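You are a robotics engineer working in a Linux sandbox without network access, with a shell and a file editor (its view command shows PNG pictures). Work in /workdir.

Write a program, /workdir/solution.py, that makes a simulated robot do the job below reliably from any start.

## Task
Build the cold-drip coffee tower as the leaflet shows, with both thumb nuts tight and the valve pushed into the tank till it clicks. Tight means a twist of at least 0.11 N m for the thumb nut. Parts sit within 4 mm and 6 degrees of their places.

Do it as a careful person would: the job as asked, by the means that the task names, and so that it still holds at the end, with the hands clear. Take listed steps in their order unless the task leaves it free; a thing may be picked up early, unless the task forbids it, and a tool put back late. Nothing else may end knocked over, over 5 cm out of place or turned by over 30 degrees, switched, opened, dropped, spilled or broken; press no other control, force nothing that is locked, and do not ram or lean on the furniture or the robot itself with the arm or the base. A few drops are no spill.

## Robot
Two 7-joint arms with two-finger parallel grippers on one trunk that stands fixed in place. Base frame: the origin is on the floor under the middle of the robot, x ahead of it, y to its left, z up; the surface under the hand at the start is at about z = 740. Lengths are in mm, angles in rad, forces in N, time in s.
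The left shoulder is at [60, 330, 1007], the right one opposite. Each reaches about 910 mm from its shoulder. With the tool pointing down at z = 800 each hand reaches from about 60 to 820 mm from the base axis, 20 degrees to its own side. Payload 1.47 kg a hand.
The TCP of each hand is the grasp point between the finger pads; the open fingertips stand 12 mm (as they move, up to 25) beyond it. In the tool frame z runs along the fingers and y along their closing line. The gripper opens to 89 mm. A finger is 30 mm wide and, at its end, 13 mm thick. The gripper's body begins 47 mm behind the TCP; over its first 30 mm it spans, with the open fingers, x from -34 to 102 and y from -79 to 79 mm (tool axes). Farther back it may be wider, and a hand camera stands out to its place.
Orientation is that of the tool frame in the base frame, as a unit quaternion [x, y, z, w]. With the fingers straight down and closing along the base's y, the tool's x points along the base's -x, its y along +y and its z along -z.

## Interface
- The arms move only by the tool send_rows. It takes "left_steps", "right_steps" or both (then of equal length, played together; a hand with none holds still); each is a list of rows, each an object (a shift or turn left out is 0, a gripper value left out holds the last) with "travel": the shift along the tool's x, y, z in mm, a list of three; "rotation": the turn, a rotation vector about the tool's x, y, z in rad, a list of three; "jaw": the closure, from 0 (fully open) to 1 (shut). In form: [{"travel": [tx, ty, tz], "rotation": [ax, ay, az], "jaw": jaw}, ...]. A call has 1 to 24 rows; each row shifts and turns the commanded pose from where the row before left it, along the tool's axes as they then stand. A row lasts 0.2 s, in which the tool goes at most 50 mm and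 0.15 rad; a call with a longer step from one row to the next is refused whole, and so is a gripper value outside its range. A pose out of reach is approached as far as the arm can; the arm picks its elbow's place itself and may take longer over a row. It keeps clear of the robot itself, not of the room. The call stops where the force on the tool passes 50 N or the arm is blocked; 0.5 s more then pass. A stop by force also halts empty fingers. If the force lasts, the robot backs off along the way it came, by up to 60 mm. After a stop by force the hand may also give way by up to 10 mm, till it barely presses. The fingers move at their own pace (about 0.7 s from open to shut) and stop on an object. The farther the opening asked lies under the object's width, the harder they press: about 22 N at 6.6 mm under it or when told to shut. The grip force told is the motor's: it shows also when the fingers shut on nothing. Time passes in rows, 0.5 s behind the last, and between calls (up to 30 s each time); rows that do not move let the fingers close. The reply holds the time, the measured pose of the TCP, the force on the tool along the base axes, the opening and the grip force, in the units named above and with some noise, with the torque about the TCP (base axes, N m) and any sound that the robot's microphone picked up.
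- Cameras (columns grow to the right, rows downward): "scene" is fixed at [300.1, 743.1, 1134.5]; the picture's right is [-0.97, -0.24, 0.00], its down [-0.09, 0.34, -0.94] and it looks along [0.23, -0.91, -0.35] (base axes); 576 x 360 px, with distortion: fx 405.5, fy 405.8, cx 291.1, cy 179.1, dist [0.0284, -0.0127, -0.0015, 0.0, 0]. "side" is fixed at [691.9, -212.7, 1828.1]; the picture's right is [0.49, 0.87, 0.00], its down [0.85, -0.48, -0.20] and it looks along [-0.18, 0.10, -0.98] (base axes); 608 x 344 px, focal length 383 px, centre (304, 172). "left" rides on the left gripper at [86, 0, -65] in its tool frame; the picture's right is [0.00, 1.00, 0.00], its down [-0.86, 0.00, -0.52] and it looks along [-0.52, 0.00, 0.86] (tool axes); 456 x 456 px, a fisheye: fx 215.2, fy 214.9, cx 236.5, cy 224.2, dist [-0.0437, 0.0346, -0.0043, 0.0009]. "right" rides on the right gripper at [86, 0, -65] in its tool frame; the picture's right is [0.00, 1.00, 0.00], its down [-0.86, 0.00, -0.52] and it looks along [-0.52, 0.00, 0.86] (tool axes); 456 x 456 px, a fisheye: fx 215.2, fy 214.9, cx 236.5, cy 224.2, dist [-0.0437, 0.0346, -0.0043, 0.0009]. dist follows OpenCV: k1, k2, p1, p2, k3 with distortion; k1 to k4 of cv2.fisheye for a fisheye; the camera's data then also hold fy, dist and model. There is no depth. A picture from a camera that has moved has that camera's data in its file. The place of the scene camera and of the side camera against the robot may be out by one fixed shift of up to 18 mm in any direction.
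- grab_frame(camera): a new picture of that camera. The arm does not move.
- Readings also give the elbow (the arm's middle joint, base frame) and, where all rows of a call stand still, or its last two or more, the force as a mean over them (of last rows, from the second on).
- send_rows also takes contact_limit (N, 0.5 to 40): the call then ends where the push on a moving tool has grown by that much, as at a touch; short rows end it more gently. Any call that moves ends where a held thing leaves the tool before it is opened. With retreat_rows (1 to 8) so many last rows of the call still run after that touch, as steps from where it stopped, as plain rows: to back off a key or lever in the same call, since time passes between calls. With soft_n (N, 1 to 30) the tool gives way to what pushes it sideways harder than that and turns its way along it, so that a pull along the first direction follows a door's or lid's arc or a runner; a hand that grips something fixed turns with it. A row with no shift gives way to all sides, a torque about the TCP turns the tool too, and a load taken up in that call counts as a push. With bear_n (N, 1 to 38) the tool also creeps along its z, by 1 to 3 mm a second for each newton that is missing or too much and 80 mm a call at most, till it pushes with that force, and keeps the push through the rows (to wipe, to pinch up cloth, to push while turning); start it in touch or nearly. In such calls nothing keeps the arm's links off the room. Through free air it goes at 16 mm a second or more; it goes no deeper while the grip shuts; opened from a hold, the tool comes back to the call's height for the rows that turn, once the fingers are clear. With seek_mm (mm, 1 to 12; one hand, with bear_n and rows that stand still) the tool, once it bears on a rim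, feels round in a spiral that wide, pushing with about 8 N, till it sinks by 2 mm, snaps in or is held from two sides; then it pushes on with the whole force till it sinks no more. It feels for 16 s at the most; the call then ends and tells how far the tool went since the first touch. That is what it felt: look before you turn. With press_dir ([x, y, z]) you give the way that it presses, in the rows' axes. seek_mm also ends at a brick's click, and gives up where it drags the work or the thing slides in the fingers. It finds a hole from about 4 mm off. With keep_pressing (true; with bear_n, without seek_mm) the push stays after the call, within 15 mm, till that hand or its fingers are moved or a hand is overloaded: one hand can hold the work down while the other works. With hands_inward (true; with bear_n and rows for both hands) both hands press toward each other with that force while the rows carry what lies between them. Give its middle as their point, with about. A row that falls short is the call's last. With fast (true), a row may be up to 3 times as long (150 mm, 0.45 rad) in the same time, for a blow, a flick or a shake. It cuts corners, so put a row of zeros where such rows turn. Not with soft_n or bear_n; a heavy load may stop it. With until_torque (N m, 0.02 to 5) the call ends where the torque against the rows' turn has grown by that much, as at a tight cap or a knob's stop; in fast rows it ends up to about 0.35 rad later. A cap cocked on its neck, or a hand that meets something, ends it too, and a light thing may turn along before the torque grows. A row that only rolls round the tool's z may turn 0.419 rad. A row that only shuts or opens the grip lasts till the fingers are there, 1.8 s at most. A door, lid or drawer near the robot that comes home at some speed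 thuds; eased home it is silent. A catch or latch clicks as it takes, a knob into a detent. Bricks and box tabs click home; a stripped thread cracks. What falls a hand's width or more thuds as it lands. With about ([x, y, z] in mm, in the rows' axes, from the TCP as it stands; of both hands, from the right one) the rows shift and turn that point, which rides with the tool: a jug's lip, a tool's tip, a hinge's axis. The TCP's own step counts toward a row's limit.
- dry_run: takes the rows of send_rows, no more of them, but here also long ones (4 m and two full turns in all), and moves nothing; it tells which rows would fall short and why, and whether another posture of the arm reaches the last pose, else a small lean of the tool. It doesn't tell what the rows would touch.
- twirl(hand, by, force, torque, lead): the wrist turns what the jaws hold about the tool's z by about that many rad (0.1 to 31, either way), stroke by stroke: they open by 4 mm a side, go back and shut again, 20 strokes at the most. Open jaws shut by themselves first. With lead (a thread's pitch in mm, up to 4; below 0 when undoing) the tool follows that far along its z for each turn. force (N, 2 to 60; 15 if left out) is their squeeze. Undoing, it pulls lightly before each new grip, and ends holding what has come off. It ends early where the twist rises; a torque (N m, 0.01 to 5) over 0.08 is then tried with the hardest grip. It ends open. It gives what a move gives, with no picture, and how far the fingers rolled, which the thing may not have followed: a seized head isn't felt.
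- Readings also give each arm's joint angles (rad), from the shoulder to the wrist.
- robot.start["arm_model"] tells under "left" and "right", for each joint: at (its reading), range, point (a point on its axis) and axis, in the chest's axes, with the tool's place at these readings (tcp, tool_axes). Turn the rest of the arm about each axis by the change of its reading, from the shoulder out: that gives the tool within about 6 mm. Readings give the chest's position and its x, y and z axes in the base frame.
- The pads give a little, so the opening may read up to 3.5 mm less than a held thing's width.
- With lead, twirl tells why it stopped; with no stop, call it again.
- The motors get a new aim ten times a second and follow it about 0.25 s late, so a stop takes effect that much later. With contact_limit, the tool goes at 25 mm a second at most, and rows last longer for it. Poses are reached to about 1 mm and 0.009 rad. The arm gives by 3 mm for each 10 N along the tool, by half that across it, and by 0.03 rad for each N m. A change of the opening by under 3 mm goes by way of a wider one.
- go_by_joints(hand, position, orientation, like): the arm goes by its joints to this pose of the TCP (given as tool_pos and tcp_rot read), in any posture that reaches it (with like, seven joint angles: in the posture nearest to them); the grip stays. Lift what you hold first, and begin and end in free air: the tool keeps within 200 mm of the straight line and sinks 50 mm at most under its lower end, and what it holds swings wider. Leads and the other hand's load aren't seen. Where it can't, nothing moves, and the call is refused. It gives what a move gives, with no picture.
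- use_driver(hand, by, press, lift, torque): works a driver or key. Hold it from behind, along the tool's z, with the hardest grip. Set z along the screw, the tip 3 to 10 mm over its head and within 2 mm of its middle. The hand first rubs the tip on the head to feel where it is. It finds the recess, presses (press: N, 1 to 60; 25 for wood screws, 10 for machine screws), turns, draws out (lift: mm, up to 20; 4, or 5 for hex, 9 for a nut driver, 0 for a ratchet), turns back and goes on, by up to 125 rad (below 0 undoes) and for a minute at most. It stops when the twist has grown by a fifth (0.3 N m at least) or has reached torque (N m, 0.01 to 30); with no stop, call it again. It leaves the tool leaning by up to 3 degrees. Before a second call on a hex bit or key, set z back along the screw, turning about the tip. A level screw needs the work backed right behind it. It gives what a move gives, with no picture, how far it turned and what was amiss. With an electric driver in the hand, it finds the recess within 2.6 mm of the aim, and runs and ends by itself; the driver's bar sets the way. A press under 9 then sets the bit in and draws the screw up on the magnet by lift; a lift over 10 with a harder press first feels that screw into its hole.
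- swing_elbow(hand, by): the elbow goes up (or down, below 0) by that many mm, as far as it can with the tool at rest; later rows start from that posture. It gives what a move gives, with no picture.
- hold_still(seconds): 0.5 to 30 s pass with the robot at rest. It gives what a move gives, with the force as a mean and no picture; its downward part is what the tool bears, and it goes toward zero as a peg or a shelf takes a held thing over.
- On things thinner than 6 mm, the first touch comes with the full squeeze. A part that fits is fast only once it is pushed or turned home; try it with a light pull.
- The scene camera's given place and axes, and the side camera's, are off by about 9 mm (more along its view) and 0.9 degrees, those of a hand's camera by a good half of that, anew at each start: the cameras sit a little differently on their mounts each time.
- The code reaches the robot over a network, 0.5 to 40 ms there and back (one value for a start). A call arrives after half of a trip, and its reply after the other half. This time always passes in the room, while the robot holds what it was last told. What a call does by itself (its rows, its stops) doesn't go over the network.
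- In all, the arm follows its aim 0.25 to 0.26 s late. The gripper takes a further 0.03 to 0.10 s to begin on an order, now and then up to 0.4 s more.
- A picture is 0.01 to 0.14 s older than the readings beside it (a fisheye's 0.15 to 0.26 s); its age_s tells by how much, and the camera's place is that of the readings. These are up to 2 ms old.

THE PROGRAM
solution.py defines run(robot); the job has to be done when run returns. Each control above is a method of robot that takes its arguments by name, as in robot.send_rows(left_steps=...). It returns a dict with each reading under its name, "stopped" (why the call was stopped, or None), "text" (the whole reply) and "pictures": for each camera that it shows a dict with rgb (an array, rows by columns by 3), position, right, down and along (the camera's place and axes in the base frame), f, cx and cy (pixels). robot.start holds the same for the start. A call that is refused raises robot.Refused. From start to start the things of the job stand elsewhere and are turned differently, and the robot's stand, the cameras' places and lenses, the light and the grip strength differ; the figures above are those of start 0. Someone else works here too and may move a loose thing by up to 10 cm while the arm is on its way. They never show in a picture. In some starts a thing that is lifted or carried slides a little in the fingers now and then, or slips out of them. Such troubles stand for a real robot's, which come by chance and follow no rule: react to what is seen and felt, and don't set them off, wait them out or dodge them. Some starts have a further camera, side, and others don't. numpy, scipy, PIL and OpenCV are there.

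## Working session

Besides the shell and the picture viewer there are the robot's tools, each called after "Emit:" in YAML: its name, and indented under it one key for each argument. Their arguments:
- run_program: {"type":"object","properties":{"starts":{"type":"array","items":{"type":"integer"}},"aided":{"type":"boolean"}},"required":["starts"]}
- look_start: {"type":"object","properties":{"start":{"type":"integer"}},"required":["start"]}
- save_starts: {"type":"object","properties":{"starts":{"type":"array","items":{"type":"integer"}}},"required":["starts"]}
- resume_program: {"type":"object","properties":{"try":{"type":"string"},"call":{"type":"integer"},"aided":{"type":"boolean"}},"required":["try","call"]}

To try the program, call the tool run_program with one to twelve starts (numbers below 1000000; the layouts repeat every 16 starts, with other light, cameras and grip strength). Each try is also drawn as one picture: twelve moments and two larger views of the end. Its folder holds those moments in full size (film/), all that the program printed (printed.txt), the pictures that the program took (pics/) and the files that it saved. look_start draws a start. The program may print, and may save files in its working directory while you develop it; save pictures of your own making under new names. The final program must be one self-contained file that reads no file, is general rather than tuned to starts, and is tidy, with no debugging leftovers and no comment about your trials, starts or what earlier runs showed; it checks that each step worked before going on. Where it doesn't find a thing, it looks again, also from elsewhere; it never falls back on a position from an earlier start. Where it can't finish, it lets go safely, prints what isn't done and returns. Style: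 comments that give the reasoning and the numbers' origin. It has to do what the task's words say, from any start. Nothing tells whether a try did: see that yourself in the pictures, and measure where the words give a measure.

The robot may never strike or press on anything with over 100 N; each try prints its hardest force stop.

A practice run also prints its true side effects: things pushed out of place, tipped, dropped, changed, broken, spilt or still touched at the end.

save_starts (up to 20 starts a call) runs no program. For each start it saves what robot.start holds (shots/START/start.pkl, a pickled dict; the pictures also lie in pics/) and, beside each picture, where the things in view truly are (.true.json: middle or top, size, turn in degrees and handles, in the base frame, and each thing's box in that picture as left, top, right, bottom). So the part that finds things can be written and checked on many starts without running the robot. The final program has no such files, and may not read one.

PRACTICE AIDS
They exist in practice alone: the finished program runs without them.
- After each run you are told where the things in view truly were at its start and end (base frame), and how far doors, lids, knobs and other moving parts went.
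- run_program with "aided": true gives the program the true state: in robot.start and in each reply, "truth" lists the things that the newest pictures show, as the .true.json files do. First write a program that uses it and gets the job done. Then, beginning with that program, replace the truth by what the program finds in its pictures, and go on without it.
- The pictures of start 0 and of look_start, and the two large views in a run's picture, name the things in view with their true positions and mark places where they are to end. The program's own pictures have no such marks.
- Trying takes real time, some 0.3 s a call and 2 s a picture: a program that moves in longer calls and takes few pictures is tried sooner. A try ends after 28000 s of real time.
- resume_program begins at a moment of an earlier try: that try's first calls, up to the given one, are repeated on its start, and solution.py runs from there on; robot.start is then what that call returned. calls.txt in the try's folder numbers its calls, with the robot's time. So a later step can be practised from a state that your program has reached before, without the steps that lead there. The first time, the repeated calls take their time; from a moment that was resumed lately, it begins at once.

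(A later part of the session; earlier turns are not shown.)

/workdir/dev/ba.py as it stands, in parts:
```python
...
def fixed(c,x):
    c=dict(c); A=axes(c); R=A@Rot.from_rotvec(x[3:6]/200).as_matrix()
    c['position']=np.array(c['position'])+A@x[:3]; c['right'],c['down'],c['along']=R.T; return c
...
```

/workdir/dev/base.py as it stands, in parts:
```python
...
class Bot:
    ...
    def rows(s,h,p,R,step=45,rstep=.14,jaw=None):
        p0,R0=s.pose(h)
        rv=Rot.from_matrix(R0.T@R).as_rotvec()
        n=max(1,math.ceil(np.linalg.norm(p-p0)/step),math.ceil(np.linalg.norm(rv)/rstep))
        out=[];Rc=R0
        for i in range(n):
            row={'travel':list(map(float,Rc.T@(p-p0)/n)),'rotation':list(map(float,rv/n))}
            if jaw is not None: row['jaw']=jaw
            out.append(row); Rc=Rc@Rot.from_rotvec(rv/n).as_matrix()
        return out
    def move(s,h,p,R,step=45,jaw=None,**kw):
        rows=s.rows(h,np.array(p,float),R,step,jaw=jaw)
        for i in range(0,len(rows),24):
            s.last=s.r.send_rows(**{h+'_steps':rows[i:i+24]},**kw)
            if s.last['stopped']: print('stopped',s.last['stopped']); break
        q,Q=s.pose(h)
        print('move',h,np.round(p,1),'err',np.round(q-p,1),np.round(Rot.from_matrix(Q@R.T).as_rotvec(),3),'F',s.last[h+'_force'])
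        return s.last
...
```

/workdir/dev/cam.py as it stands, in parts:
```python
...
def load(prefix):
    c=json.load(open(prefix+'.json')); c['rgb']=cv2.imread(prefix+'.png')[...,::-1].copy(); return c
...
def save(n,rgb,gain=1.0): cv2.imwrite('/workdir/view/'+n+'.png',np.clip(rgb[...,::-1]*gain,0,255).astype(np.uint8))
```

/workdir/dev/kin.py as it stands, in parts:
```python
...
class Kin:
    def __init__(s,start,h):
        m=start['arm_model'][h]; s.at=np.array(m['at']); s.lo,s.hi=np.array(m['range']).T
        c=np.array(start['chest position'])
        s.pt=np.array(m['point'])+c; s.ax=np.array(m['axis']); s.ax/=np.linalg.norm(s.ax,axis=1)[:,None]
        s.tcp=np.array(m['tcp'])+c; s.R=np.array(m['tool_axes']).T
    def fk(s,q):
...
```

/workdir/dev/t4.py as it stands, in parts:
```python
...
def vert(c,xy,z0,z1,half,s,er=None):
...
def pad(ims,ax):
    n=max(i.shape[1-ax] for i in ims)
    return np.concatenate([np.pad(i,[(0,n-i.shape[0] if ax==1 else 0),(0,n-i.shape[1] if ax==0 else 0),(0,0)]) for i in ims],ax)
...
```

Emit:
run_program:
  starts: [0]
  aided: true

```text
start 0: the program ran to its end; ended at 73 s after 59 calls; force stops 0; side effects: none; picture: runs/004_start0/film.png
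truly, at the start (base frame, mm): drip stand middle [528.0, -130.0, 864.0], turned -90.0 degrees; small carafe middle [456.0, -346.0, 785.0], turned 100.0 degrees; oak shelf middle [537.0, 128.0, 765.0], turned -94.0 degrees; grounds chamber middle [672.0, -462.0, 783.0], turned 26.0 degrees; filter disc middle [604.0, -542.0, 759.0], turned -161.0 degrees; drip spreader middle [481.0, -555.0, 748.0], turned -45.0 degrees; black shelf middle [632.0, 121.0, 765.0], turned -94.0 degrees; water tank middle [647.0, -181.0, 788.0], turned 44.0 degrees; tank lid middle [384.0, 279.0, 753.0], turned 72.0 degrees; thumb nut middle [599.0, 260.0, 752.0], turned 171.0 degrees; thumb nut middle [491.0, 249.0, 757.0], turned -106.0 degrees; drip valve middle [585.0, -445.0, 809.0], turned -90.0 degrees; glassware board middle [525.0, -385.0, 762.0], turned -90.0 degrees; shelf board middle [522.0, 129.0, 750.0], turned -94.0 degrees; tower leaflet middle [810.0, -120.0, 873.0], turned -90.0 degrees
truly, at the end (base frame, mm): drip stand middle [528.0, -130.0, 864.0], turned -90.0 degrees; small carafe middle [456.0, -346.0, 785.0], turned 100.0 degrees; oak shelf middle [537.0, 128.0, 765.0], turned -94.0 degrees; grounds chamber middle [672.0, -462.0, 783.0], turned 26.0 degrees; filter disc middle [604.0, -542.0, 759.0], turned -161.0 degrees; drip spreader middle [481.0, -555.0, 748.0], turned -45.0 degrees; black shelf middle [632.0, 121.0, 765.0], turned -94.0 degrees; water tank middle [647.0, -181.0, 788.0], turned 44.0 degrees; tank lid middle [384.0, 279.0, 753.0], turned 72.0 degrees; thumb nut middle [599.0, 260.0, 752.0], turned 171.0 degrees; thumb nut middle [491.0, 249.0, 757.0], turned -106.0 degrees; drip valve middle [585.0, -445.0, 809.0], turned -90.0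 degrees; shelf board middle [522.0, 129.0, 750.0], turned -94.0 degrees; tower leaflet middle [810.0, -120.0, 873.0], turned -90.0 degrees
2.473]
left_elbow: [45.6, 348.0, 1306.6]
right_tool_pos: [449.9, -99.2, 1100.2]
right_tcp_rot: [0.707, 0.707, 0.001, -0.001]
right_force: [0.2, -0.8, -0.4]
right_torque: [0.01, 0.05, -0.03]
right_finger_gap: 88.9
right_grasp_force: 0.0
right_joint angles: [0.583, -0.082, -0.047, 1.751, -0.002, 1.471, -1.035]
right_elbow: [85.5, -311.7, 1302.2]
chest position: [0.1, -0.0, 1006.9]
chest axes: [[1.0, 0.0001, 0.0], [-0.0001, 1.0, 0.0], [0.0, 0.0, 1.0]]
move left [ 400  300 1100] err [-0.7 -0.6 -0.9] [0. 0. 0.] F [0.4, 0.4, 0.5]
[ 0.244 -0.225  0.094  1.923  0.874  1.237  1.695] 1.8596081141204792e-06
gbj 56.0 [450.6, 20.8, 1182.6] [0.646, 0.643, -0.291, 0.292] 88.7 None
[0.194, -0.223, 0.138, 1.918, 0.881, 1.244, 1.688]
jaw0 56.8 [450.2, -99.8, 1100.0] [0.708, 0.707, 0.001, -0.001] 88.9 None
(array([ 450.2,  -99.8, 1100. ]), array([[ 0.001,  1.   ,  0.   ],
       [ 1.   , -0.001,  0.003],
       [ 0.003, -0.   , -1.   ]]))
jaw0.35 57.8 [450.2, -99.8, 1100.0] [0.708, 0.707, 0.001, -0.001] 58.0 None
(array([ 450.2,  -99.8, 1100. ]), array([[ 0.001,  1.   ,  0.   ],
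       [ 1.   , -0.001,  0.003],
       [ 0.003, -0.   , -1.   ]]))
jaw0.7 59.0 [450.2, -99.8, 1100.0] [0.708, 0.707, 0.001, -0.001] 26.9 None
(array([ 450.2,  -99.8, 1100. ]), array([[ 0.001,  1.   ,  0.   ],
       [ 1.   , -0.001,  0.003],
       [ 0.003, -0.   , -1.   ]]))
jaw1 60.0 [450.2, -99.8, 1100.0] [0.708, 0.707, 0.001, -0.001] 0.0 None
(array([ 450.2,  -99.8, 1100. ]), array([[ 0.001,  1.   ,  0.   ],
       [ 1.   , -0.001,  0.003],
       [ 0.003, -0.   , -1.   ]]))
move right [ 450.3  -99.8 1100. ] err [-0.3  0.6 -0.2] [-0.    -0.002 -0.002] F [0.3, -0.6, 0.3]
(array([ 450. ,  -99.2, 1099.8]), array([[ 1.   , -0.002,  0.002],
       [-0.002, -1.   , -0.   ],
       [ 0.002, -0.   , -1.   ]]))
jaw0.1 64.1 [450.0, -99.2, 1099.8] [1.0, -0.001, 0.001, 0.0] 79.8 None
jaw0.2 65.0 [450.0, -99.2, 1099.8] [1.0, -0.001, 0.001, 0.0] 71.0 None
jaw0.3 65.9 [450.0, -99.2, 1099.8] [1.0, -0.001, 0.001, 0.0] 62.1 None
jaw0.4 67.3 [450.0, -99.2, 1099.8] [1.0, -0.001, 0.001, 0.0] 52.7 None
jaw0.5 68.2 [450.0, -99.2, 1099.8] [1.0, -0.001, 0.001, 0.0] 44.8 None
jaw0.6 69.2 [450.0, -99.2, 1099.8] [1.0, -0.001, 0.001, 0.0] 35.8 None
jaw0.7 70.1 [450.0, -99.2, 1099.8] [1.0, -0.001, 0.001, 0.0] 26.8 None
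jaw0.8 71.0 [450.0, -99.2, 1099.8] [1.0, -0.001, 0.001, 0.0] 17.7 None
jaw0.9 72.0 [450.0, -99.2, 1099.8] [1.0, -0.001, 0.001, 0.0] 9.5 None
jaw1 72.9 [450.0, -99.2, 1099.8] [1.0, -0.001, 0.001, 0.0] 0.1 None
```

```bash
cd /workdir; cat runs/004_start0/printed.txt | cut -c1-260
```

```text
start 0.0 [480.5, -308.4, 1007.0] [0.0, 1.0, 0.0, 0.0] 88.9 None
zero 0.8 [480.4, -308.5, 1007.0] [0.0, 1.0, 0.0, 0.0] 88.9 None
zero 1.5 [480.4, -308.5, 1007.0] [0.0, 1.0, 0.0, 0.0] 88.9 None
zero 2.2 [480.4, -308.5, 1007.0] [0.0, 1.0, 0.0, 0.0] 88.9 None
up40 3.0 [479.9, -307.9, 1048.2] [-0.001, 1.0, 0.0, 0.001] 88.9 None
 hold 4.5 [480.2, -308.4, 1048.4] [0.0, 1.0, 0.0, 0.0] 88.9 None
up40 5.2 [480.2, -308.7, 1088.5] [-0.001, 1.0, 0.001, 0.001] 88.9 None
 hold 6.8 [480.2, -308.6, 1088.7] [0.0, 1.0, 0.0, 0.0] 88.9 None
up40 7.5 [480.9, -308.5, 1127.3] [0.0, 1.0, 0.0, 0.001] 88.9 None
 hold 9.0 [480.8, -308.2, 1127.5] [0.0, 1.0, 0.0, 0.0] 88.9 None
y+1 9.8 [480.8, -308.2, 1127.5] [0.0, 1.0, 0.0, 0.0] 88.9 None
y+1 10.5 [480.5, -307.2, 1127.4] [-0.001, 1.0, 0.0, 0.0] 88.9 None
y+1 11.3 [481.4, -306.2, 1127.3] [0.0, 1.0, 0.0, 0.0] 88.9 None
y+1 12.0 [480.9, -304.8, 1127.5] [0.0, 1.0, 0.0, 0.0] 88.9 None
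y+.3 12.7 [480.6, -303.6, 1127.4] [0.0, 1.0, 0.0, 0.0] 88.9 None
y+.3 13.5 [481.1, -303.7, 1126.5] [0.0, 1.0, 0.0, 0.0] 88.9 None
y+.3 14.2 [481.0, -303.7, 1126.5] [0.0, 1.0, 0.0, 0.0] 88.9 None
dn5 14.9 [480.9, -303.6, 1121.7] [0.0, 1.0, 0.0, 0.0] 88.9 None
dn5 15.7 [480.9, -303.4, 1116.8] [0.0, 1.0, 0.0, 0.0] 88.9 None
dn5 16.4 [480.6, -303.2, 1111.2] [0.0, 1.0, 0.0, 0.0] 88.9 None
dn2x10 19.0 [480.7, -303.3, 1092.7] [0.0, 1.0, 0.0, 0.0] 88.9 None
dn2x10 21.5 [480.5, -303.2, 1071.9] [0.0, 1.0, 0.0, 0.0] 88.9 None
dn2x10 24.0 [480.2, -303.2, 1051.9] [0.0, 1.0, 0.0, 0.0] 88.9 None
up2x10 cl 26.6 [480.0, -303.6, 1072.5] [-0.001, 1.0, 0.0, 0.0] 88.9 None
up2x10 cl 29.1 [480.0, -302.9, 1091.2] [-0.001, 1.0, 0.0, 0.0] 88.9 None
up2x10 cl 31.6 [481.1, -304.3, 1111.4] [0.0, 1.0, 0.0, 0.0] 88.9 None
y10x5+2 33.6 [481.4, -253.2, 1112.4] [0.0, 1.0, 0.0, 0.0] 88.9 None
y10x5+2 35.5 [479.9, -203.6, 1111.1] [0.0, 1.0, 0.0, 0.0] 88.9 None
y10x5+2 37.5 [480.0, -153.5, 1111.4] [0.0, 1.0, 0.0, 0.0] 88.9 None
right hand would fall short: row 1 (row 1: the arm is stretched; short by 225.0 mm and 0.0 rad; no clear posture reaches the last pose from here)
gbj 39.9 [400.1, -100.1, 1100.3] [0.682, 0.731, 0.001, 0.0] 88.9 None
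[0.176, -0.244, 0.36, 1.897, 0.086, 1.471, -1.124] [33.5, -315.5, 1303.0] [ 400.091  -99.433 1100.146]
gbj 41.9 [400.3, -99.6, 1099.6] [1.0, 0.019, -0.002, 0.001] 88.9 None
[-0.96, -0.738, 1.042, 1.845, 0.625, 1.702, -0.003] [-5.1, -155.6, 1242.4] [ 400.44   -99.711 1099.898]
gbj 44.0 [449.8, -200.7, 1050.2] [0.711, -0.703, -0.002, 0.0] 88.9 None
[-1.325, -0.944, 1.068, 1.974, 0.799, 1.705, 1.185] [50.8, -105.2, 1200.9] [ 450.077 -200.732 1049.804]
gbj 47.2 [449.9, -99.2, 1100.2] [0.707, 0.707, 0.001, -0.001] 88.9 None
[0.583, -0.082, -0.047, 1.751, -0.002, 1.471, -1.035] [85.5, -311.7, 1302.2] [ 450.086  -99.088 1099.977]
time_s: 47.2
left_tool_pos: [382.5, 84.1, 1064.2]
left_tcp_rot: [-0.001, 1.0, 0.0, 0.0]
left_force: [-0.4, -0.1, 0.6]
left_torque: [-0.03, -0.02, -0.03]
left_finger_gap: 88.7
left_grasp_force: 0.0
left_joint angles: [0.735, -0.251, -0.073, 2.023, -0.019, 1.368, -2.473]
left_elbow: [45.6, 348.0, 1306.6]
right_tool_pos: [449.9, -99.2, 1100.2]
right_tcp_rot: [0.707, 0.707, 0.001, -0.001]
right_force: [0.2, -0.8, -0.4]
right_torque: [0.01, 0.05, -0.03]
right_finger_gap: 88.9
right_grasp_force: 0.0
right_joint angles: [0.583, -0.082, -0.047, 1.751, -0.002, 1.471, -1.035]
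right_elbow: [85.5, -311.7, 1302.2]
chest position: [0.1, -0.0, 1006.9]
chest axes: [[1.0, 0.0001, 0.0], [-0.0001, 1.0, 0.0], [0.0, 0.0, 1.0]]
move left [ 400  300 1100] err [-0.7 -0.6 -0.9] [0. 0. 0.] F [0.4, 0.4, 0.5]
[ 0.244 -0.225  0.094  1.923  0.874  1.237  1.695] 1.8596081141204792e-06
gbj 56.0 [450.6, 20.8, 1182.6] [0.646, 0.643, -0.291, 0.292] 88.7 None
[0.194, -0.223, 0.138, 1.918, 0.881, 1.244, 1.688]
jaw0 56.8 [450.2, -99.8, 1100.0] [0.708, 0.707, 0.001, -0.001] 88.9 None
(array([ 450.2,  -99.8, 1100. ]), array([[ 0.001,  1.   ,  0.   ],
       [ 1.   , -0.001,  0.003],
       [ 0.003, -0.   , -1.   ]]))
jaw0.35 57.8 [450.2, -99.8, 1100.0] [0.708, 0.707, 0.001, -0.001] 58.0 None
(array([ 450.2,  -99.8, 1100. ]), array([[ 0.001,  1.   ,  0.   ],
       [ 1.   , -0.001,  0.003],
       [ 0.003, -0.   , -1.   ]]))
jaw0.7 59.0 [450.2, -99.8, 1100.0] [0.708, 0.707, 0.001, -0.001] 26.9 None
(array([ 450.2,  -99.8, 1100. ]), array([[ 0.001,  1.   ,  0.   ],
       [ 1.   , -0.001,  0.003],
       [ 0.003, -0.   , -1.   ]]))
jaw1 60.0 [450.2, -99.8, 1100.0] [0.708, 0.707, 0.001, -0.001] 0.0 None
(array([ 450.2,  -99.8, 1100. ]), array([[ 0.001,  1.   ,  0.   ],
       [ 1.   , -0.001,  0.003],
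       [ 0.003, -0.   , -1.   ]]))
move right [ 450.3  -99.8 1100. ] err [-0.3  0.6 -0.2] [-0.    -0.002 -0.002] F [0.3, -0.6, 0.3]
(array([ 450. ,  -99.2, 1099.8]), array([[ 1.   , -0.002,  0.002],
       [-0.002, -1.   , -0.   ],
       [ 0.002, -0.   , -1.   ]]))
jaw0.1 64.1 [450.0, -99.2, 1099.8] [1.0, -0.001, 0.001, 0.0] 79.8 None
jaw0.2 65.0 [450.0, -99.2, 1099.8] [1.0, -0.001, 0.001, 0.0] 71.0 None
jaw0.3 65.9 [450.0, -99.2, 1099.8] [1.0, -0.001, 0.001, 0.0] 62.1 None
jaw0.4 67.3 [450.0, -99.2, 1099.8] [1.0, -0.001, 0.001, 0.0] 52.7 None
jaw0.5 68.2 [450.0, -99.2, 1099.8] [1.0, -0.001, 0.001, 0.0] 44.8 None
jaw0.6 69.2 [450.0, -99.2, 1099.8] [1.0, -0.001, 0.001, 0.0] 35.8 None
jaw0.7 70.1 [450.0, -99.2, 1099.8] [1.0, -0.001, 0.001, 0.0] 26.8 None
jaw0.8 71.0 [450.0, -99.2, 1099.8] [1.0, -0.001, 0.001, 0.0] 17.7 None
jaw0.9 72.0 [450.0, -99.2, 1099.8] [1.0, -0.001, 0.001, 0.0] 9.5 None
jaw1 72.9 [450.0, -99.2, 1099.8] [1.0, -0.001, 0.001, 0.0] 0.1 None
```

```bash
cd /workdir; cat > dev/t5.py <<'E'
import sys,glob; sys.path.insert(0,'/workdir/dev')
from t4 import *; from ba import fixed
ims=[]
for f in sorted(glob.glob('runs/004_start0/snap_*grip*.pkl')):
    c=fixed(pickle.load(open(f,'rb'))['pictures']['left'],np.array([-3.842,3.725,8.126,-1.412,0.412,-0.397]))
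    c['rgb']=np.clip(c['rgb']*1.5,0,255).astype(np.uint8)
    ims.append(vert(c,[450.2,-99.8+ (15 if 'side' not in f else 0)],1060,1290,130 if 'side' in f else 90,2.6,[1,0,0]))
own=[pickle.load(open(f,'rb'))['pictures']['right']['rgb'][228:][::-1,::-1] for f in sorted(glob.glob('runs/004_start0/snap_*own*.pkl'))]
save('a',pad([pad([ims[0],ims[1],ims[3],ims[4]],1),pad(own,1)],0))
E
python3 dev/t5.py
```

```text
(no output)
```

View /workdir/view/a.png

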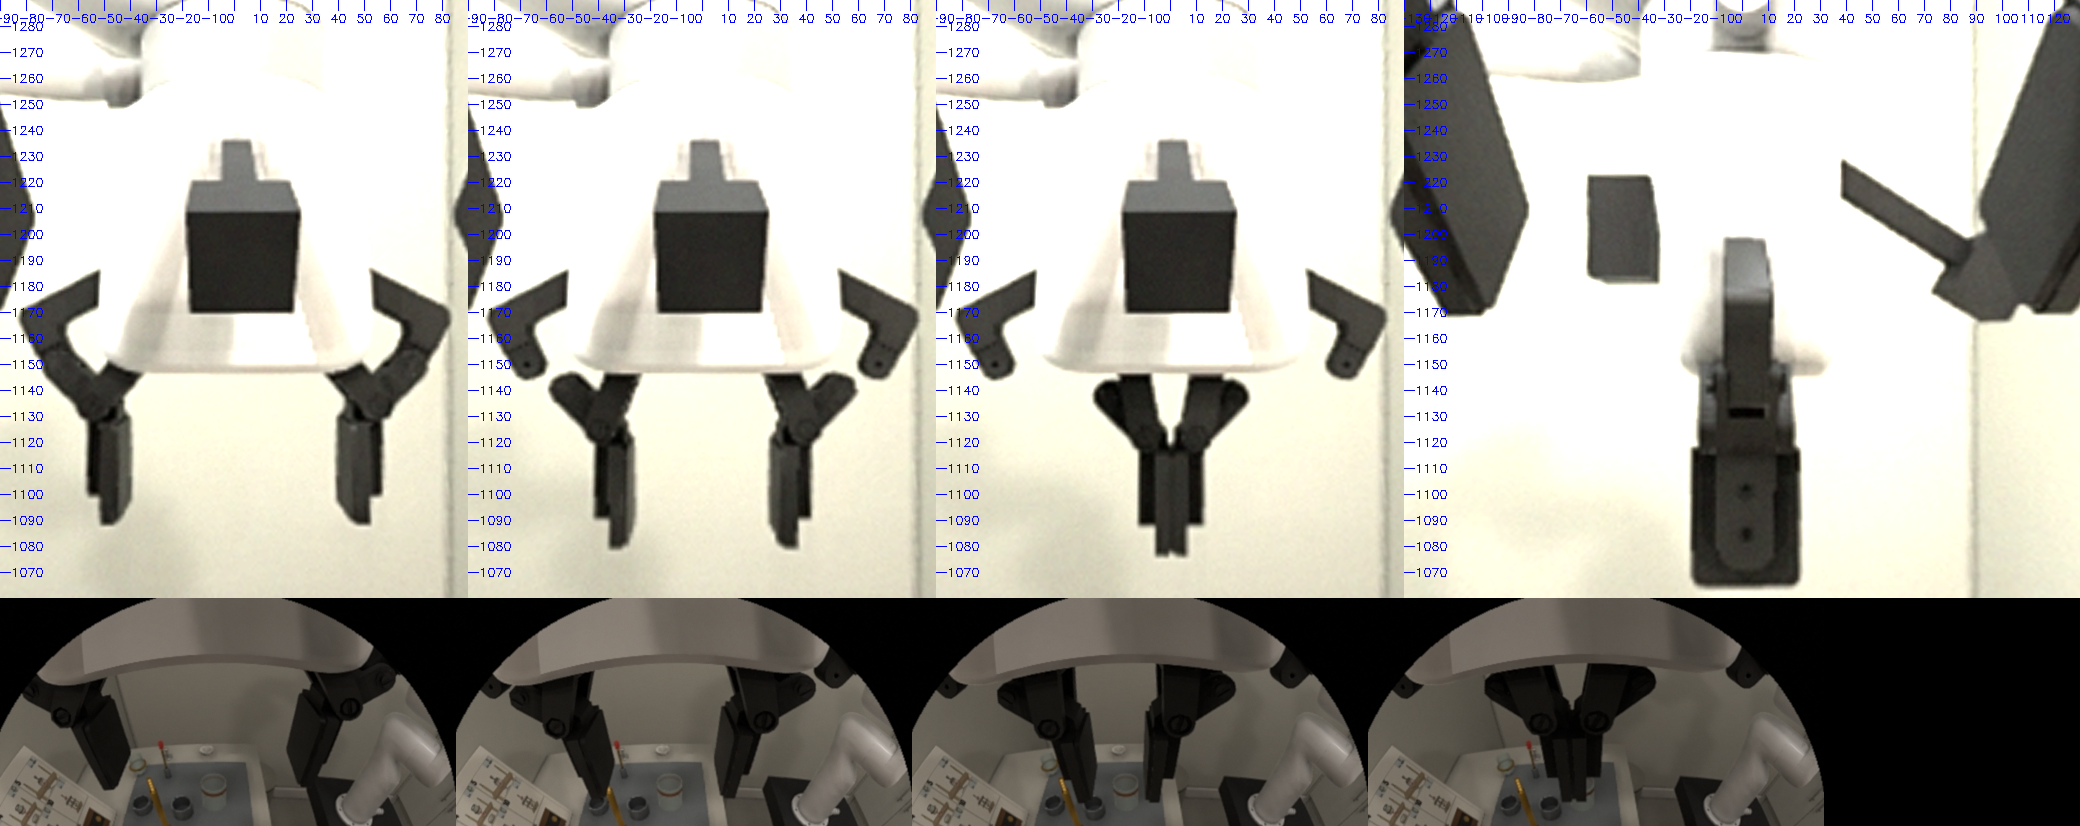

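```bash
mkdir -p /workdir/src; cd /workdir; cat > src/10_geometry.py <<'E'
import math

import cv2
import numpy as np
from scipy.optimize import least_squares
from scipy.spatial.transform import Rotation

UP = np.array([0.0, 0.0, 1.0])


class Trouble(Exception):
    """A step did not work out; the text says what was seen or felt."""


# ------------------------------------------------------------------ geometry
# A pose is a 4 x 4 matrix in mm; most helpers also take stacks of them.

def unit(v):
    v = np.asarray(v, float)
    return v / (np.linalg.norm(v, axis=-1, keepdims=True) + 1e-12)


def pose(position=(0, 0, 0), turn=(0, 0, 0)):
    """The pose with this position and rotation vector."""
    position, turn = np.broadcast_arrays(np.asarray(position, float), np.asarray(turn, float))
    out = np.zeros(position.shape[:-1] + (4, 4))
    out[..., :3, :3] = Rotation.from_rotvec(turn.reshape(-1, 3).copy()).as_matrix().reshape(out[..., :3, :3].shape)
    out[..., :3, 3] = position
    out[..., 3, 3] = 1.0
    return out


def spin(angle):
    """A turn about z."""
    return pose(turn=np.multiply.outer(angle, UP))


def pitch(angle):
    """A turn about y."""
    return pose(turn=np.multiply.outer(angle, [0.0, 1.0, 0.0]))


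def inverse(frame):
    return np.linalg.inv(frame)


def shifted(frame, by):
    """The pose moved by a vector of the base frame."""
    out = np.array(frame)
    out[..., :3, 3] += by
    return out


def carry(frame, points):
    """Points (n x 3) given in a frame, in that frame's parent."""
    return points @ np.swapaxes(frame[..., :3, :3], -1, -2) + frame[..., None, :3, 3]


def turn_between(a, b):
    """The rotation vector, in base axes, that takes orientation a to b."""
    step = b[..., :3, :3] @ np.swapaxes(a[..., :3, :3], -1, -2)
    return Rotation.from_matrix(step.reshape(-1, 3, 3)).as_rotvec().reshape(step.shape[:-1])


def along_axis(position, axis):
    """The pose whose z is the axis, reached from upright by the shortest turn."""
    axis = unit(axis)
    about = np.cross(UP, axis) + [1e-9, 0, 0]
    return pose(position, unit(about) * np.arccos(np.clip(axis[..., 2:], -1, 1)))


def lean_of(frame):
    """The angle of a pose's z from the vertical, in degrees."""
    return math.degrees(math.acos(np.clip(frame[2, 2], -1, 1)))


def heading_of(frame):
    return math.atan2(frame[1, 0], frame[0, 0])


def apart(a, b):
    return float(np.linalg.norm(a[:3, 3] - b[:3, 3]))


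def rod(radius, low, high, x=0.0, y=0.0):
    """An upright cylinder: (round, centre, half sizes)."""
    return True, np.array([x, y, (low + high) / 2]), np.array([radius, radius, (high - low) / 2])


def slab(length, width, low, high, x=0.0, y=0.0):
    """A box: (round, centre, half sizes)."""
    return False, np.array([x, y, (low + high) / 2]), np.array([length, width, high - low]) / 2


def distance_to(solids, points):
    """Signed distance from points to the nearest of some solids, in the solids' frame."""
    best = np.full(points.shape[:-1], np.inf)
    for is_round, centre, half in solids:
        x, y, z = (np.abs(points[..., i] - centre[i]) for i in range(3))
        z = z - half[2]
        if is_round:
            side = np.hypot(x, y) - half[0]
        else:
            x, y = x - half[0], y - half[1]
            side = np.hypot(np.maximum(x, 0), np.maximum(y, 0)) + np.minimum(np.maximum(x, y), 0)
        outside = np.hypot(np.maximum(side, 0), np.maximum(z, 0))
        best = np.minimum(best, outside + np.minimum(np.maximum(side, z), 0))
    return best

E
cat > src/30_arm.py <<'E'

# ------------------------------------------------------------------ the arms

JAW_OPEN = 88.9
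TOOL_DOWN = pitch(math.pi)        # fingers down, camera on the robot's side


def finger_tip(gap):
    """How far the tips stand beyond the TCP: 12 mm when open, and they swing on links of 55 mm."""
    return math.sqrt(55.0 ** 2 - (35.5 - (JAW_OPEN - gap) / 2) ** 2) - 30.0


def hand_balls(gap):
    """The gripper as balls (x, y, z, radius) in the tool frame: (fingers, body)."""
    tip, fingers, body = finger_tip(gap), [], []
    for side in (-1, 1):
        fingers += [(x, side * (gap / 2 + 3.2), tip - 3 - back, 3.2)
                    for x in (-12, -4, 4, 12) for back in (0, 8, 16, 24, 32)]
        fingers += [(x, side * (gap / 2 + 7), tip - back, 6.5) for x in (-4, 4) for back in (10, 20, 30)]
        body += [(x, side * (gap / 2 + 12), tip - 46, 11) for x in (-5, 5)]
        body += [(0, side * (gap / 2 + 21), tip - 58, 11), (0, side * 70, -56, 13), (0, side * 68, -74, 15)]
        body += [(x, side * y, -63, 16) for x in (-15, 0, 15) for y in (11, 34)]
        body += [(0, side * 12, -92, 35)]
    body += [(0, 0, -125, 39), (0, 0, -160, 42), (0, 0, -200, 46), (0, 0, -250, 52)]
    body += [(-46, 0, -95, 18), (-46, 0, -110, 18)]                                     # plug box
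    body += [(93, 0, -81, 21), (45, 0, -116, 7), (57, 0, -108, 7), (69, 0, -101, 7)]    # camera, bracket
    return np.array(fingers, float), np.array(body, float)


class Arm:
    """One arm: its kinematics, its last readings and its plain moves."""

    def __init__(self, robot, side, readings):
        self.robot, self.side, self.readings = robot, side, readings
        model = robot.start["arm_model"][side]
        chest = np.eye(4)
        chest[:3, :3] = np.array(robot.start["chest axes"]).T
        chest[:3, 3] = robot.start["chest position"]
        self.at = np.array(model["at"])
        self.low, self.high = np.array(model["range"]).T
        self.points = carry(chest, np.array(model["point"]))
        self.axes = unit(np.array(model["axis"]) @ chest[:3, :3].T)
        tool = np.eye(4)
        tool[:3, :3] = Rotation.from_matrix(np.array(model["tool_axes"]).T).as_matrix()
        tool[:3, 3] = model["tcp"]
        self.tool_at = chest @ tool
        self.shoulder = self.points[0]
        self.aim = self.tool        # the commanded pose, which rows add to
        self.load = None            # (thing, its pose in the tool frame)

    def read(self, name):
        return self.readings[f"{self.side}_{name}"]

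    @property
    def tool(self):
        return pose(self.read("tool_pos"), Rotation.from_quat(self.read("tcp_rot")).as_rotvec())

    @property
    def joints(self):
        return np.array(self.read("joint angles"))

    @property
    def gap(self):
        return self.read("finger_gap")

    def forward(self, joints):
        """Tool poses, and each joint's point and axis, for a stack of postures."""
        count = len(joints)
        turn, shift = np.tile(np.eye(3), (count, 1, 1)), np.zeros((count, 3))
        points, axes = np.empty((count, 7, 3)), np.empty((count, 7, 3))
        for i in range(7):
            points[:, i], axes[:, i] = turn @ self.points[i] + shift, turn @ self.axes[i]
            cross = np.cross(np.eye(3), self.axes[i])
            angle = (joints[:, i] - self.at[i])[:, None, None]
            turn = turn @ (np.eye(3) + np.sin(angle) * cross + (1 - np.cos(angle)) * (cross @ cross))
            shift = points[:, i] - turn @ self.points[i]
        moved = np.tile(np.eye(4), (count, 1, 1))
        moved[:, :3, :3], moved[:, :3, 3] = turn, shift
        return moved @ self.tool_at, points, axes

    def solve(self, tools, seeds=None):
        """Postures for a stack of tool poses, and which of them are sound.

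        Without seeds the elbow is drawn upward, away from the things on the table.
        Sound means: reached, off the joint limits and short of full stretch.
        """
        if seeds is None:
            away = tools[:, :3, 3] - 150 * tools[:, :3, 2] - self.shoulder
            joints = np.tile([0.0, 0.2, 0.0, 1.8, 0.0, 1.2, 0.0], (len(tools), 1))
            joints[:, 0] = np.arctan2(away[:, 1], away[:, 0]) * np.sign(self.axes[0, 2])
            reached, _, axes = self.forward(joints)
            twist = np.swapaxes(reached[:, :3, :3], 1, 2) @ tools[:, :3, :3]
            joints[:, 6] = (np.arctan2(twist[:, 1, 0] - twist[:, 0, 1], twist[:, 0, 0] + twist[:, 1, 1])
                            * np.sum(axes[:, 6] * reached[:, :3, 2], 1))
            pulls = [0.02] * 12 + [0.002] * 6 + [0.0] * 12
        else:
            joints, pulls = np.array(np.broadcast_to(seeds, (len(tools), 7))), [0.0] * 14
        liking = np.array([0.0, 0.0, 1.0, 0.0, 0.15, 0.0, 0.1])
        for pull in pulls:
            reached, points, axes = self.forward(joints)
            miss = np.hstack([(tools - reached)[:, :3, 3] / 300, turn_between(reached, tools)])
            rates = np.concatenate([np.cross(axes, reached[:, None, :3, 3] - points) / 300, axes], 2)
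            normal = rates @ np.swapaxes(rates, 1, 2) + np.diag(pull * liking + 1e-3)
            step = np.linalg.solve(normal, rates @ miss[..., None] - (pull * liking * joints)[..., None])[..., 0]
            step *= np.minimum(1, 0.4 / (np.abs(step).max(1, keepdims=True) + 1e-9))
            joints = np.clip(joints + step, self.low + 0.12, self.high - 0.12)
        # Upper arm and forearm add up to 648 mm; the rest is kept for small corrections.
        stretch = np.linalg.norm(points[:, 4] - self.shoulder, axis=1)
        return joints, (np.abs(miss).max(1) < 2e-3) & (stretch < 640) & (np.abs(joints[:, 2]) < 1.5)

    def link_balls(self, points):
        """Upper arm, forearm and wrist as balls, from the joints' points."""
        elbow, wrist = points[:, 3], points[:, 4]
        centres = [(self.shoulder + elbow) / 2] + [elbow + f * (wrist - elbow) for f in (0, 0.2, 0.4, 0.6, 0.8, 1)]
        return np.stack(centres, 1), np.array([70.0, 80, 70, 60, 55, 60, 68])

    def call(self, name, **arguments):
        reply = getattr(self.robot, name)(**arguments)
        self.readings.update(reply)
        return reply

    def go(self, joints):
        """Goes by the joints to a posture."""
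        target = self.forward(joints[None])[0][0]
        reply = self.call("go_by_joints", hand=self.side, position=target[:3, 3].tolist(),
                          orientation=Rotation.from_matrix(target[:3, :3]).as_quat().tolist(),
                          like=joints.tolist())
        self.aim = self.tool if reply["stopped"] else target
        return reply

    def line(self, target, step=30.0, **options):
        """Moves the tool straight to a pose, in rows of at most step mm."""
        shift = target[:3, 3] - self.aim[:3, 3]
        turn = self.aim[:3, :3].T @ turn_between(self.aim, target)
        count = max(1, math.ceil(np.linalg.norm(shift) / step), math.ceil(np.linalg.norm(turn) / 0.1))
        rows = [{"travel": ((self.aim @ pose(turn=turn * i / count))[:3, :3].T @ shift / count).tolist(),
                 "rotation": (turn / count).tolist()} for i in range(count)]
        for first in range(0, count, 24):
            reply = self.call("send_rows", **{f"{self.side}_steps": rows[first:first + 24]}, **options)
            if reply["stopped"]:
                break
        # After a stop, or short of the target, the robot goes on from where the tool stands.
        self.aim = self.tool if reply["stopped"] or apart(self.tool, target) > 6 else target
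        return reply

    def open_to(self, gap):
        closure = float(np.clip(1 - gap / JAW_OPEN, 0, 1))
        return self.call("send_rows", **{f"{self.side}_steps": [{"jaw": closure}]})

E
cat > dev/lab.py <<'E'
"dev helpers for aided experiments"
import pickle,time
exec(open('/workdir/src/10_geometry.py').read()); exec(open('/workdir/src/30_arm.py').read())
np.set_printoptions(precision=2,suppress=True,linewidth=150)
class Lab:
    def __init__(s,robot):
        s.r=robot; s.rd=dict(robot.start); s.n=0; s.t0=time.time()
        s.L=Arm(robot,'left',s.rd) if 'arm_model' in robot.start else None; s.R=Arm(robot,'right',s.rd)
    def truth(s,name,i=0):
        return [t for t in s.rd['truth'] if t['name']==name][i]
    def go(s,a,T,show=False):
        q,ok=a.solve(T[None])
        if not ok[0]: print('NO IK',T[:3,3]); return False
        q0=a.joints; n=max(1,int(np.ceil(np.abs(q[0]-q0)[:6].max()/0.9)))
        for i in range(1,n+1):
            r=a.go(q0+(q[0]-q0)*i/n)
        if show or r['stopped'] or np.abs(a.joints-q[0]).max()>.1: print('go',r['stopped'],q[0],a.joints,a.tool[:3,3]-T[:3,3])
        return True
    def say(s,a,tag,r=None):
        extra=[l for l in (r or {}).get('text','').split('\n') if not l.startswith(('left','right','chest','time_s'))]
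        print(tag,'t',s.rd['time_s'],'p',a.tool[:3,3],'e',a.tool[:3,3]-a.aim[:3,3],'F',a.read('force'),'T',a.read('torque'),'gap',a.gap,a.read('grasp_force'),extra)
    def snap(s,a,name):
        r=s.r.grab_frame(camera=a.side); s.rd['truth']=r.get('truth')
        r['readings']={k:v for k,v in s.rd.items() if k.startswith(('left_','right_'))}
        pickle.dump(r,open(f'snap_{s.n:03d}_{name}.pkl','wb')); s.n+=1
def tool(p,yaw=0,tilt=0):
    "tilt>0: points away from the camera side (camera underneath)"
    return pose(p)@spin(math.radians(yaw))@pitch(-math.radians(tilt))@TOOL_DOWN
def look(target,az,tilt,d,top=False):
    T=tool((0,0,0),az,tilt-31.16) if not top else tool((0,0,0),az+180,-tilt-31.16)
    c=np.array(target,float)-d*(T[:3,:3]@[-.5174,0,.8557])
    return shifted(T,c-T[:3,:3]@[86,0,-65])
E
cat > solution.py <<'E'
exec(open('/workdir/dev/lab.py').read())
def run(robot):
    b=Lab(robot); L,R=b.L,b.R
    pos={t['name']:np.array([*t['centre'][:2],t['foot_top_z'][0]]) for t in robot.start['truth']}
    def show(a,o,name,h,gap,width,yaw,hz):
        "a picks the part with the tips at h over its foot and shows it to o"
        p=pos[name]+[0,0,h+finger_tip(width)]
        b.go(a,tool([p[0],p[1],1020],yaw)); a.open_to(gap)
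        a.line(tool(p+[0,0,60],yaw)); b.snap(a,name.split()[-1]+'_pre')
        r=a.line(tool(p,yaw),contact_limit=4); b.say(a,name+' down',r)
        r=a.open_to(0); b.say(a,' grip',r)
        a.line(tool([p[0],p[1],1020],yaw)); b.snap(a,name.split()[-1]+'_own')
        s=1 if a is R else -1
        at=np.array([330,0,1080.])
        b.go(a,tool(at,-90*s))
        c=at-[0,0,h+finger_tip(width)-hz]
        b.go(o,look(c,-90*s,88,260 ,True)); o.line(look(c,-90*s,88,150,True)); b.say(a,' shown'); b.snap(o,name.split()[-1]+'_side')
        o.line(look(c,-90*s,88,260,True))
        b.go(a,tool([p[0],p[1],1020],yaw))
        a.line(tool(p+[0,0,8],yaw)); r=a.line(tool(p-[0,0,3],yaw),step=1.5,contact_limit=2); b.say(a,' put',r)
        a.open_to(gap); a.line(tool([p[0],p[1],1020],yaw))
    for name,h,gap,w,yaw,hz in (('small carafe',52,80,56,-30,35),('grounds chamber',48,65,39,-30,30),('filter disc',27,40,12,-30,15),('drip spreader',7,65,42,-30,8),('water tank',72,80,58,-90,40),('drip valve',105,40,12,-30,45)):
        show(R,L,name,h,gap,w,yaw,hz)
    b.go(L,tool([400,300,1100],30))
    for name,h,gap,w,yaw,hz in (('tank lid',7,80,58,30,8),('thumb nut',5,45,25,30,8)):
        show(L,R,name,h,gap,w,yaw,hz)
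    print('real',time.time()-b.t0)
E
```

```text
(no output)
```

Emit:
run_program:
  starts: [9]
  aided: true

```text
start 9: the program crashed; ended at 80 s after 51 calls; force stops 0; side effects: tower filter is still touched; picture: runs/005_start9/film.png
truly, at the start (base frame, mm): drip stand middle [508.0, -64.0, 864.0], turned 8.0 degrees; small carafe middle [432.0, -316.0, 785.0], turned 27.0 degrees; oak shelf middle [590.0, 145.0, 765.0], turned -90.0 degrees; grounds chamber middle [663.0, -242.0, 775.0], turned 175.0 degrees; filter disc middle [449.0, -565.0, 759.0], turned 125.0 degrees; drip spreader middle [538.0, -448.0, 756.0], turned 24.0 degrees; black shelf middle [685.0, 145.0, 765.0], turned -90.0 degrees; water tank middle [569.0, -181.0, 788.0], turned 97.0 degrees; tank lid middle [488.0, 304.0, 749.0], turned 21.0 degrees; thumb nut middle [428.0, 160.0, 757.0], turned 85.0 degrees; thumb nut middle [485.0, 184.0, 757.0], turned 39.0 degrees; drip valve middle [635.0, -445.0, 809.0], turned -90.0 degrees; shelf board middle [575.0, 145.0, 750.0], turned -90.0 degrees; scrap tray middle [635.0, 460.0, 755.0], turned -90.0 degrees
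truly, at the end (base frame, mm): drip stand middle [508.0, -64.0, 864.0], turned 8.0 degrees; small carafe middle [432.0, -316.0, 785.0], turned 26.0 degrees; oak shelf middle [590.0, 145.0, 765.0], turned -90.0 degrees; grounds chamber middle [663.0, -241.0, 775.0], turned 175.0 degrees; filter disc middle [330.0, 1.0, 1046.0], turned 65.0 degrees; drip spreader middle [538.0, -448.0, 756.0], turned 24.0 degrees; black shelf middle [685.0, 145.0, 765.0], turned -90.0 degrees; water tank middle [569.0, -181.0, 788.0], turned 97.0 degrees; tank lid middle [488.0, 304.0, 749.0], turned 21.0 degrees; thumb nut middle [428.0, 160.0, 757.0], turned 85.0 degrees; thumb nut middle [485.0, 184.0, 757.0], turned 39.0 degrees; drip valve middle [635.0, -445.0, 809.0], turned -90.0 degrees; shelf board middle [575.0, 145.0, 750.0], turned -90.0 degrees
small carafe down t 8.1 p [ 433.9 -315.2  822.1] e [1.9 0.8 0.5] F [0.1, 0.4, -0.5] T [0.01, -0.02, 0.01] gap 80.0 0.0 []
 grip t 9.7 p [ 433.6 -315.5  822.2] e [1.6 0.5 0.6] F [-1.0, 0.1, 0.1] T [0.01, 0.01, -0.01] gap 54.6 24.1 []
NO IK [ 330.    161.17 1007.05]
 shown t 20.8 p [ 329.7    0.1 1079.9] e [-0.3  0.1 -0.1] F [0.0, -0.2, -1.4] T [0.0, -0.01, 0.01] gap 54.6 23.8 ['']
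 put t 28.2 p [ 432.7 -316.2  827.9] e [0. 0. 0.] F [-0.2, -0.9, -0.2] T [-0.03, 0.04, -0.01] gap 54.6 23.9 ["stopped in row 3 (right hand): the force on the tool changed by as much as was asked; the commanded pose now lies on the row's line, as far along as the tool got"]
grounds chamber down t 39.3 p [ 663.5 -241.8  812.1] e [0.5  0.2  0.12] F [0.5, -0.5, 0.0] T [0.0, 0.0, 0.0] gap 64.6 0.0 []
 grip t 40.5 p [ 663.5 -242.   812.2] e [0.5  0.   0.22] F [-0.1, 0.1, 0.1] T [-0.03, 0.04, -0.01] gap 39.9 23.8 []
NO IK [ 330.    161.17 1003.66]
 shown t 46.6 p [ 329.9   -0.3 1080. ] e [-0.1 -0.3  0. ] F [0.2, 0.6, -2.4] T [0.0, -0.02, 0.0] gap 39.9 23.7 ['']
 put t 54.8 p [ 663.  -241.4  812.1] e [0. 0. 0.] F [0.4, 0.1, 0.1] T [0.0, 0.01, -0.02] gap 39.9 23.8 ["stopped in row 8 (right hand): the force on the tool changed by as much as was asked; the commanded pose now lies on the row's line, as far along as the tool got"]
NO IK [ 449. -565. 1020.]
filter disc down t 66.9 p [ 450.4 -564.7  793.3] e [1.4  0.3  1.38] F [0.5, 0.3, 0.5] T [0.01, -0.02, 0.0] gap 39.9 0.1 []
 grip t 68.1 p [ 449.9 -565.7  793.2] e [ 0.9  -0.7   1.28] F [-0.2, -0.5, 0.0] T [-0.02, 0.02, -0.02] gap 12.1 24.1 []
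Traceback (most recent call last):
  File "solution.py", line 23, in run
    show(R,L,name,h,gap,w,yaw,hz)
    ~~~~^^^^^^^^^^^^^^^^^^^^^^^^^
  File "solution.py", line 17, in show
    b.go(o,look(c,-90*s,88,260 ,True)); o.line(look(c,-90*s,88,150,True)); b.say(a,' shown'); b.snap(o,name.split()[-1]+'_side')
    ~~~~^^^^^^^^^^^^^^^^^^^^^^^^^^^^^^
  File "<string>", line 16, in go
  File "<string>", line 125, in go
  File "<string>", line 118, in call
Refused: it found no way there; nothing moved
```

```bash
cd /workdir; cat runs/005_start9/printed.txt | cut -c1-250
```

```text
small carafe down t 8.1 p [ 433.9 -315.2  822.1] e [1.9 0.8 0.5] F [0.1, 0.4, -0.5] T [0.01, -0.02, 0.01] gap 80.0 0.0 []
 grip t 9.7 p [ 433.6 -315.5  822.2] e [1.6 0.5 0.6] F [-1.0, 0.1, 0.1] T [0.01, 0.01, -0.01] gap 54.6 24.1 []
NO IK [ 330.    161.17 1007.05]
 shown t 20.8 p [ 329.7    0.1 1079.9] e [-0.3  0.1 -0.1] F [0.0, -0.2, -1.4] T [0.0, -0.01, 0.01] gap 54.6 23.8 ['']
 put t 28.2 p [ 432.7 -316.2  827.9] e [0. 0. 0.] F [-0.2, -0.9, -0.2] T [-0.03, 0.04, -0.01] gap 54.6 23.9 ["stopped in row 3 (right hand): the force on the tool changed by as much as was asked; the commanded pose now lies on the row's line, as far 
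grounds chamber down t 39.3 p [ 663.5 -241.8  812.1] e [0.5  0.2  0.12] F [0.5, -0.5, 0.0] T [0.0, 0.0, 0.0] gap 64.6 0.0 []
 grip t 40.5 p [ 663.5 -242.   812.2] e [0.5  0.   0.22] F [-0.1, 0.1, 0.1] T [-0.03, 0.04, -0.01] gap 39.9 23.8 []
NO IK [ 330.    161.17 1003.66]
 shown t 46.6 p [ 329.9   -0.3 1080. ] e [-0.1 -0.3  0. ] F [0.2, 0.6, -2.4] T [0.0, -0.02, 0.0] gap 39.9 23.7 ['']
 put t 54.8 p [ 663.  -241.4  812.1] e [0. 0. 0.] F [0.4, 0.1, 0.1] T [0.0, 0.01, -0.02] gap 39.9 23.8 ["stopped in row 8 (right hand): the force on the tool changed by as much as was asked; the commanded pose now lies on the row's line, as far along
NO IK [ 449. -565. 1020.]
filter disc down t 66.9 p [ 450.4 -564.7  793.3] e [1.4  0.3  1.38] F [0.5, 0.3, 0.5] T [0.01, -0.02, 0.0] gap 39.9 0.1 []
 grip t 68.1 p [ 449.9 -565.7  793.2] e [ 0.9  -0.7   1.28] F [-0.2, -0.5, 0.0] T [-0.02, 0.02, -0.02] gap 12.1 24.1 []
Traceback (most recent call last):
  File "solution.py", line 23, in run
    show(R,L,name,h,gap,w,yaw,hz)
    ~~~~^^^^^^^^^^^^^^^^^^^^^^^^^
  File "solution.py", line 17, in show
    b.go(o,look(c,-90*s,88,260 ,True)); o.line(look(c,-90*s,88,150,True)); b.say(a,' shown'); b.snap(o,name.split()[-1]+'_side')
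    ~~~~^^^^^^^^^^^^^^^^^^^^^^^^^^^^^^
  File "<string>", line 16, in go
  File "<string>", line 125, in go
  File "<string>", line 118, in call
Refused: it found no way there; nothing moved
```

```bash
cd /workdir; python3 - <<'E'
s=open('solution.py').read()
s=s.replace("at=np.array([330,0,1080.])","at=np.array([400,-60*s,1130.])").replace("b.go(a,tool(at,-90*s))","b.go(a,tool(at,-135*s))")
s=s.replace("look(c,-90*s,88,260 ,True)","look(c,-75*s,88,260)").replace("look(c,-90*s,88,150,True)","look(c,-75*s,88,165)").replace("look(c,-90*s,88,260,True)","look(c,-75*s,88,260)")
s=s.replace("tool(at,-135*s)","tool(at,-165*s)").replace("contact_limit=2","contact_limit=3.5").replace(",-30,",",-60,")
s=s.replace("    print('real'","    b.go(L,tool([400,60,1130],165)); L.open_to(0);b.go(R,look([400,60,1190],75,88,260)); b.snap(R,'hand_side');print(L.tool)\n    print('real'")
open('solution.py','w').write(s)
E
cat > dev/t6.py <<'E'
exec(open('/workdir/dev/lab.py').read())
class R_: start=pickle.load(open('shots/9/start.pkl','rb'))
b=Lab(R_)
for s,a,o in((1,b.R,b.L),(-1,b.L,b.R)):
    at=np.array([400,-60*s,1130.]); print(a.solve(tool(at,-165*s)[None]))
    for d in (260,165): print(o.solve(look(at-[0,0,60],-75*s,88,d)[None]),look(at-[0,0,60],-75*s,88,d)[:3,3])
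E
python3 dev/t6.py
```

```text
(array([[ 0.67, -0.13,  0.  ,  1.71,  0.  ,  1.56,  0.41]]), array([ True]))
(array([[ 0.34, -0.79, -0.03,  2.61,  1.01,  0.95,  1.69]]), array([ True])) [ 359.01   92.98 1115.52]
(array([[ 0.67, -0.54, -0.03,  2.48,  1.06,  0.62,  1.75]]), array([ True])) [ 383.58    1.28 1112.2 ]
(array([[ 0.67, -0.13,  0.  ,  1.71,  0.  ,  1.56,  0.41]]), array([ True]))
(array([[ 0.35, -0.79, -0.03,  2.61,  1.01,  0.95,  1.69]]), array([ True])) [ 359.01  -92.98 1115.52]
(array([[ 0.67, -0.54, -0.03,  2.48,  1.06,  0.62,  1.75]]), array([ True])) [ 383.58   -1.28 1112.2 ]
```

```bash
cd /workdir; sed -i 's/tool(at,-165\*s)/tool(at,105*s)/; s/88,165)/88,175)/' solution.py
```

```text
(no output)
```

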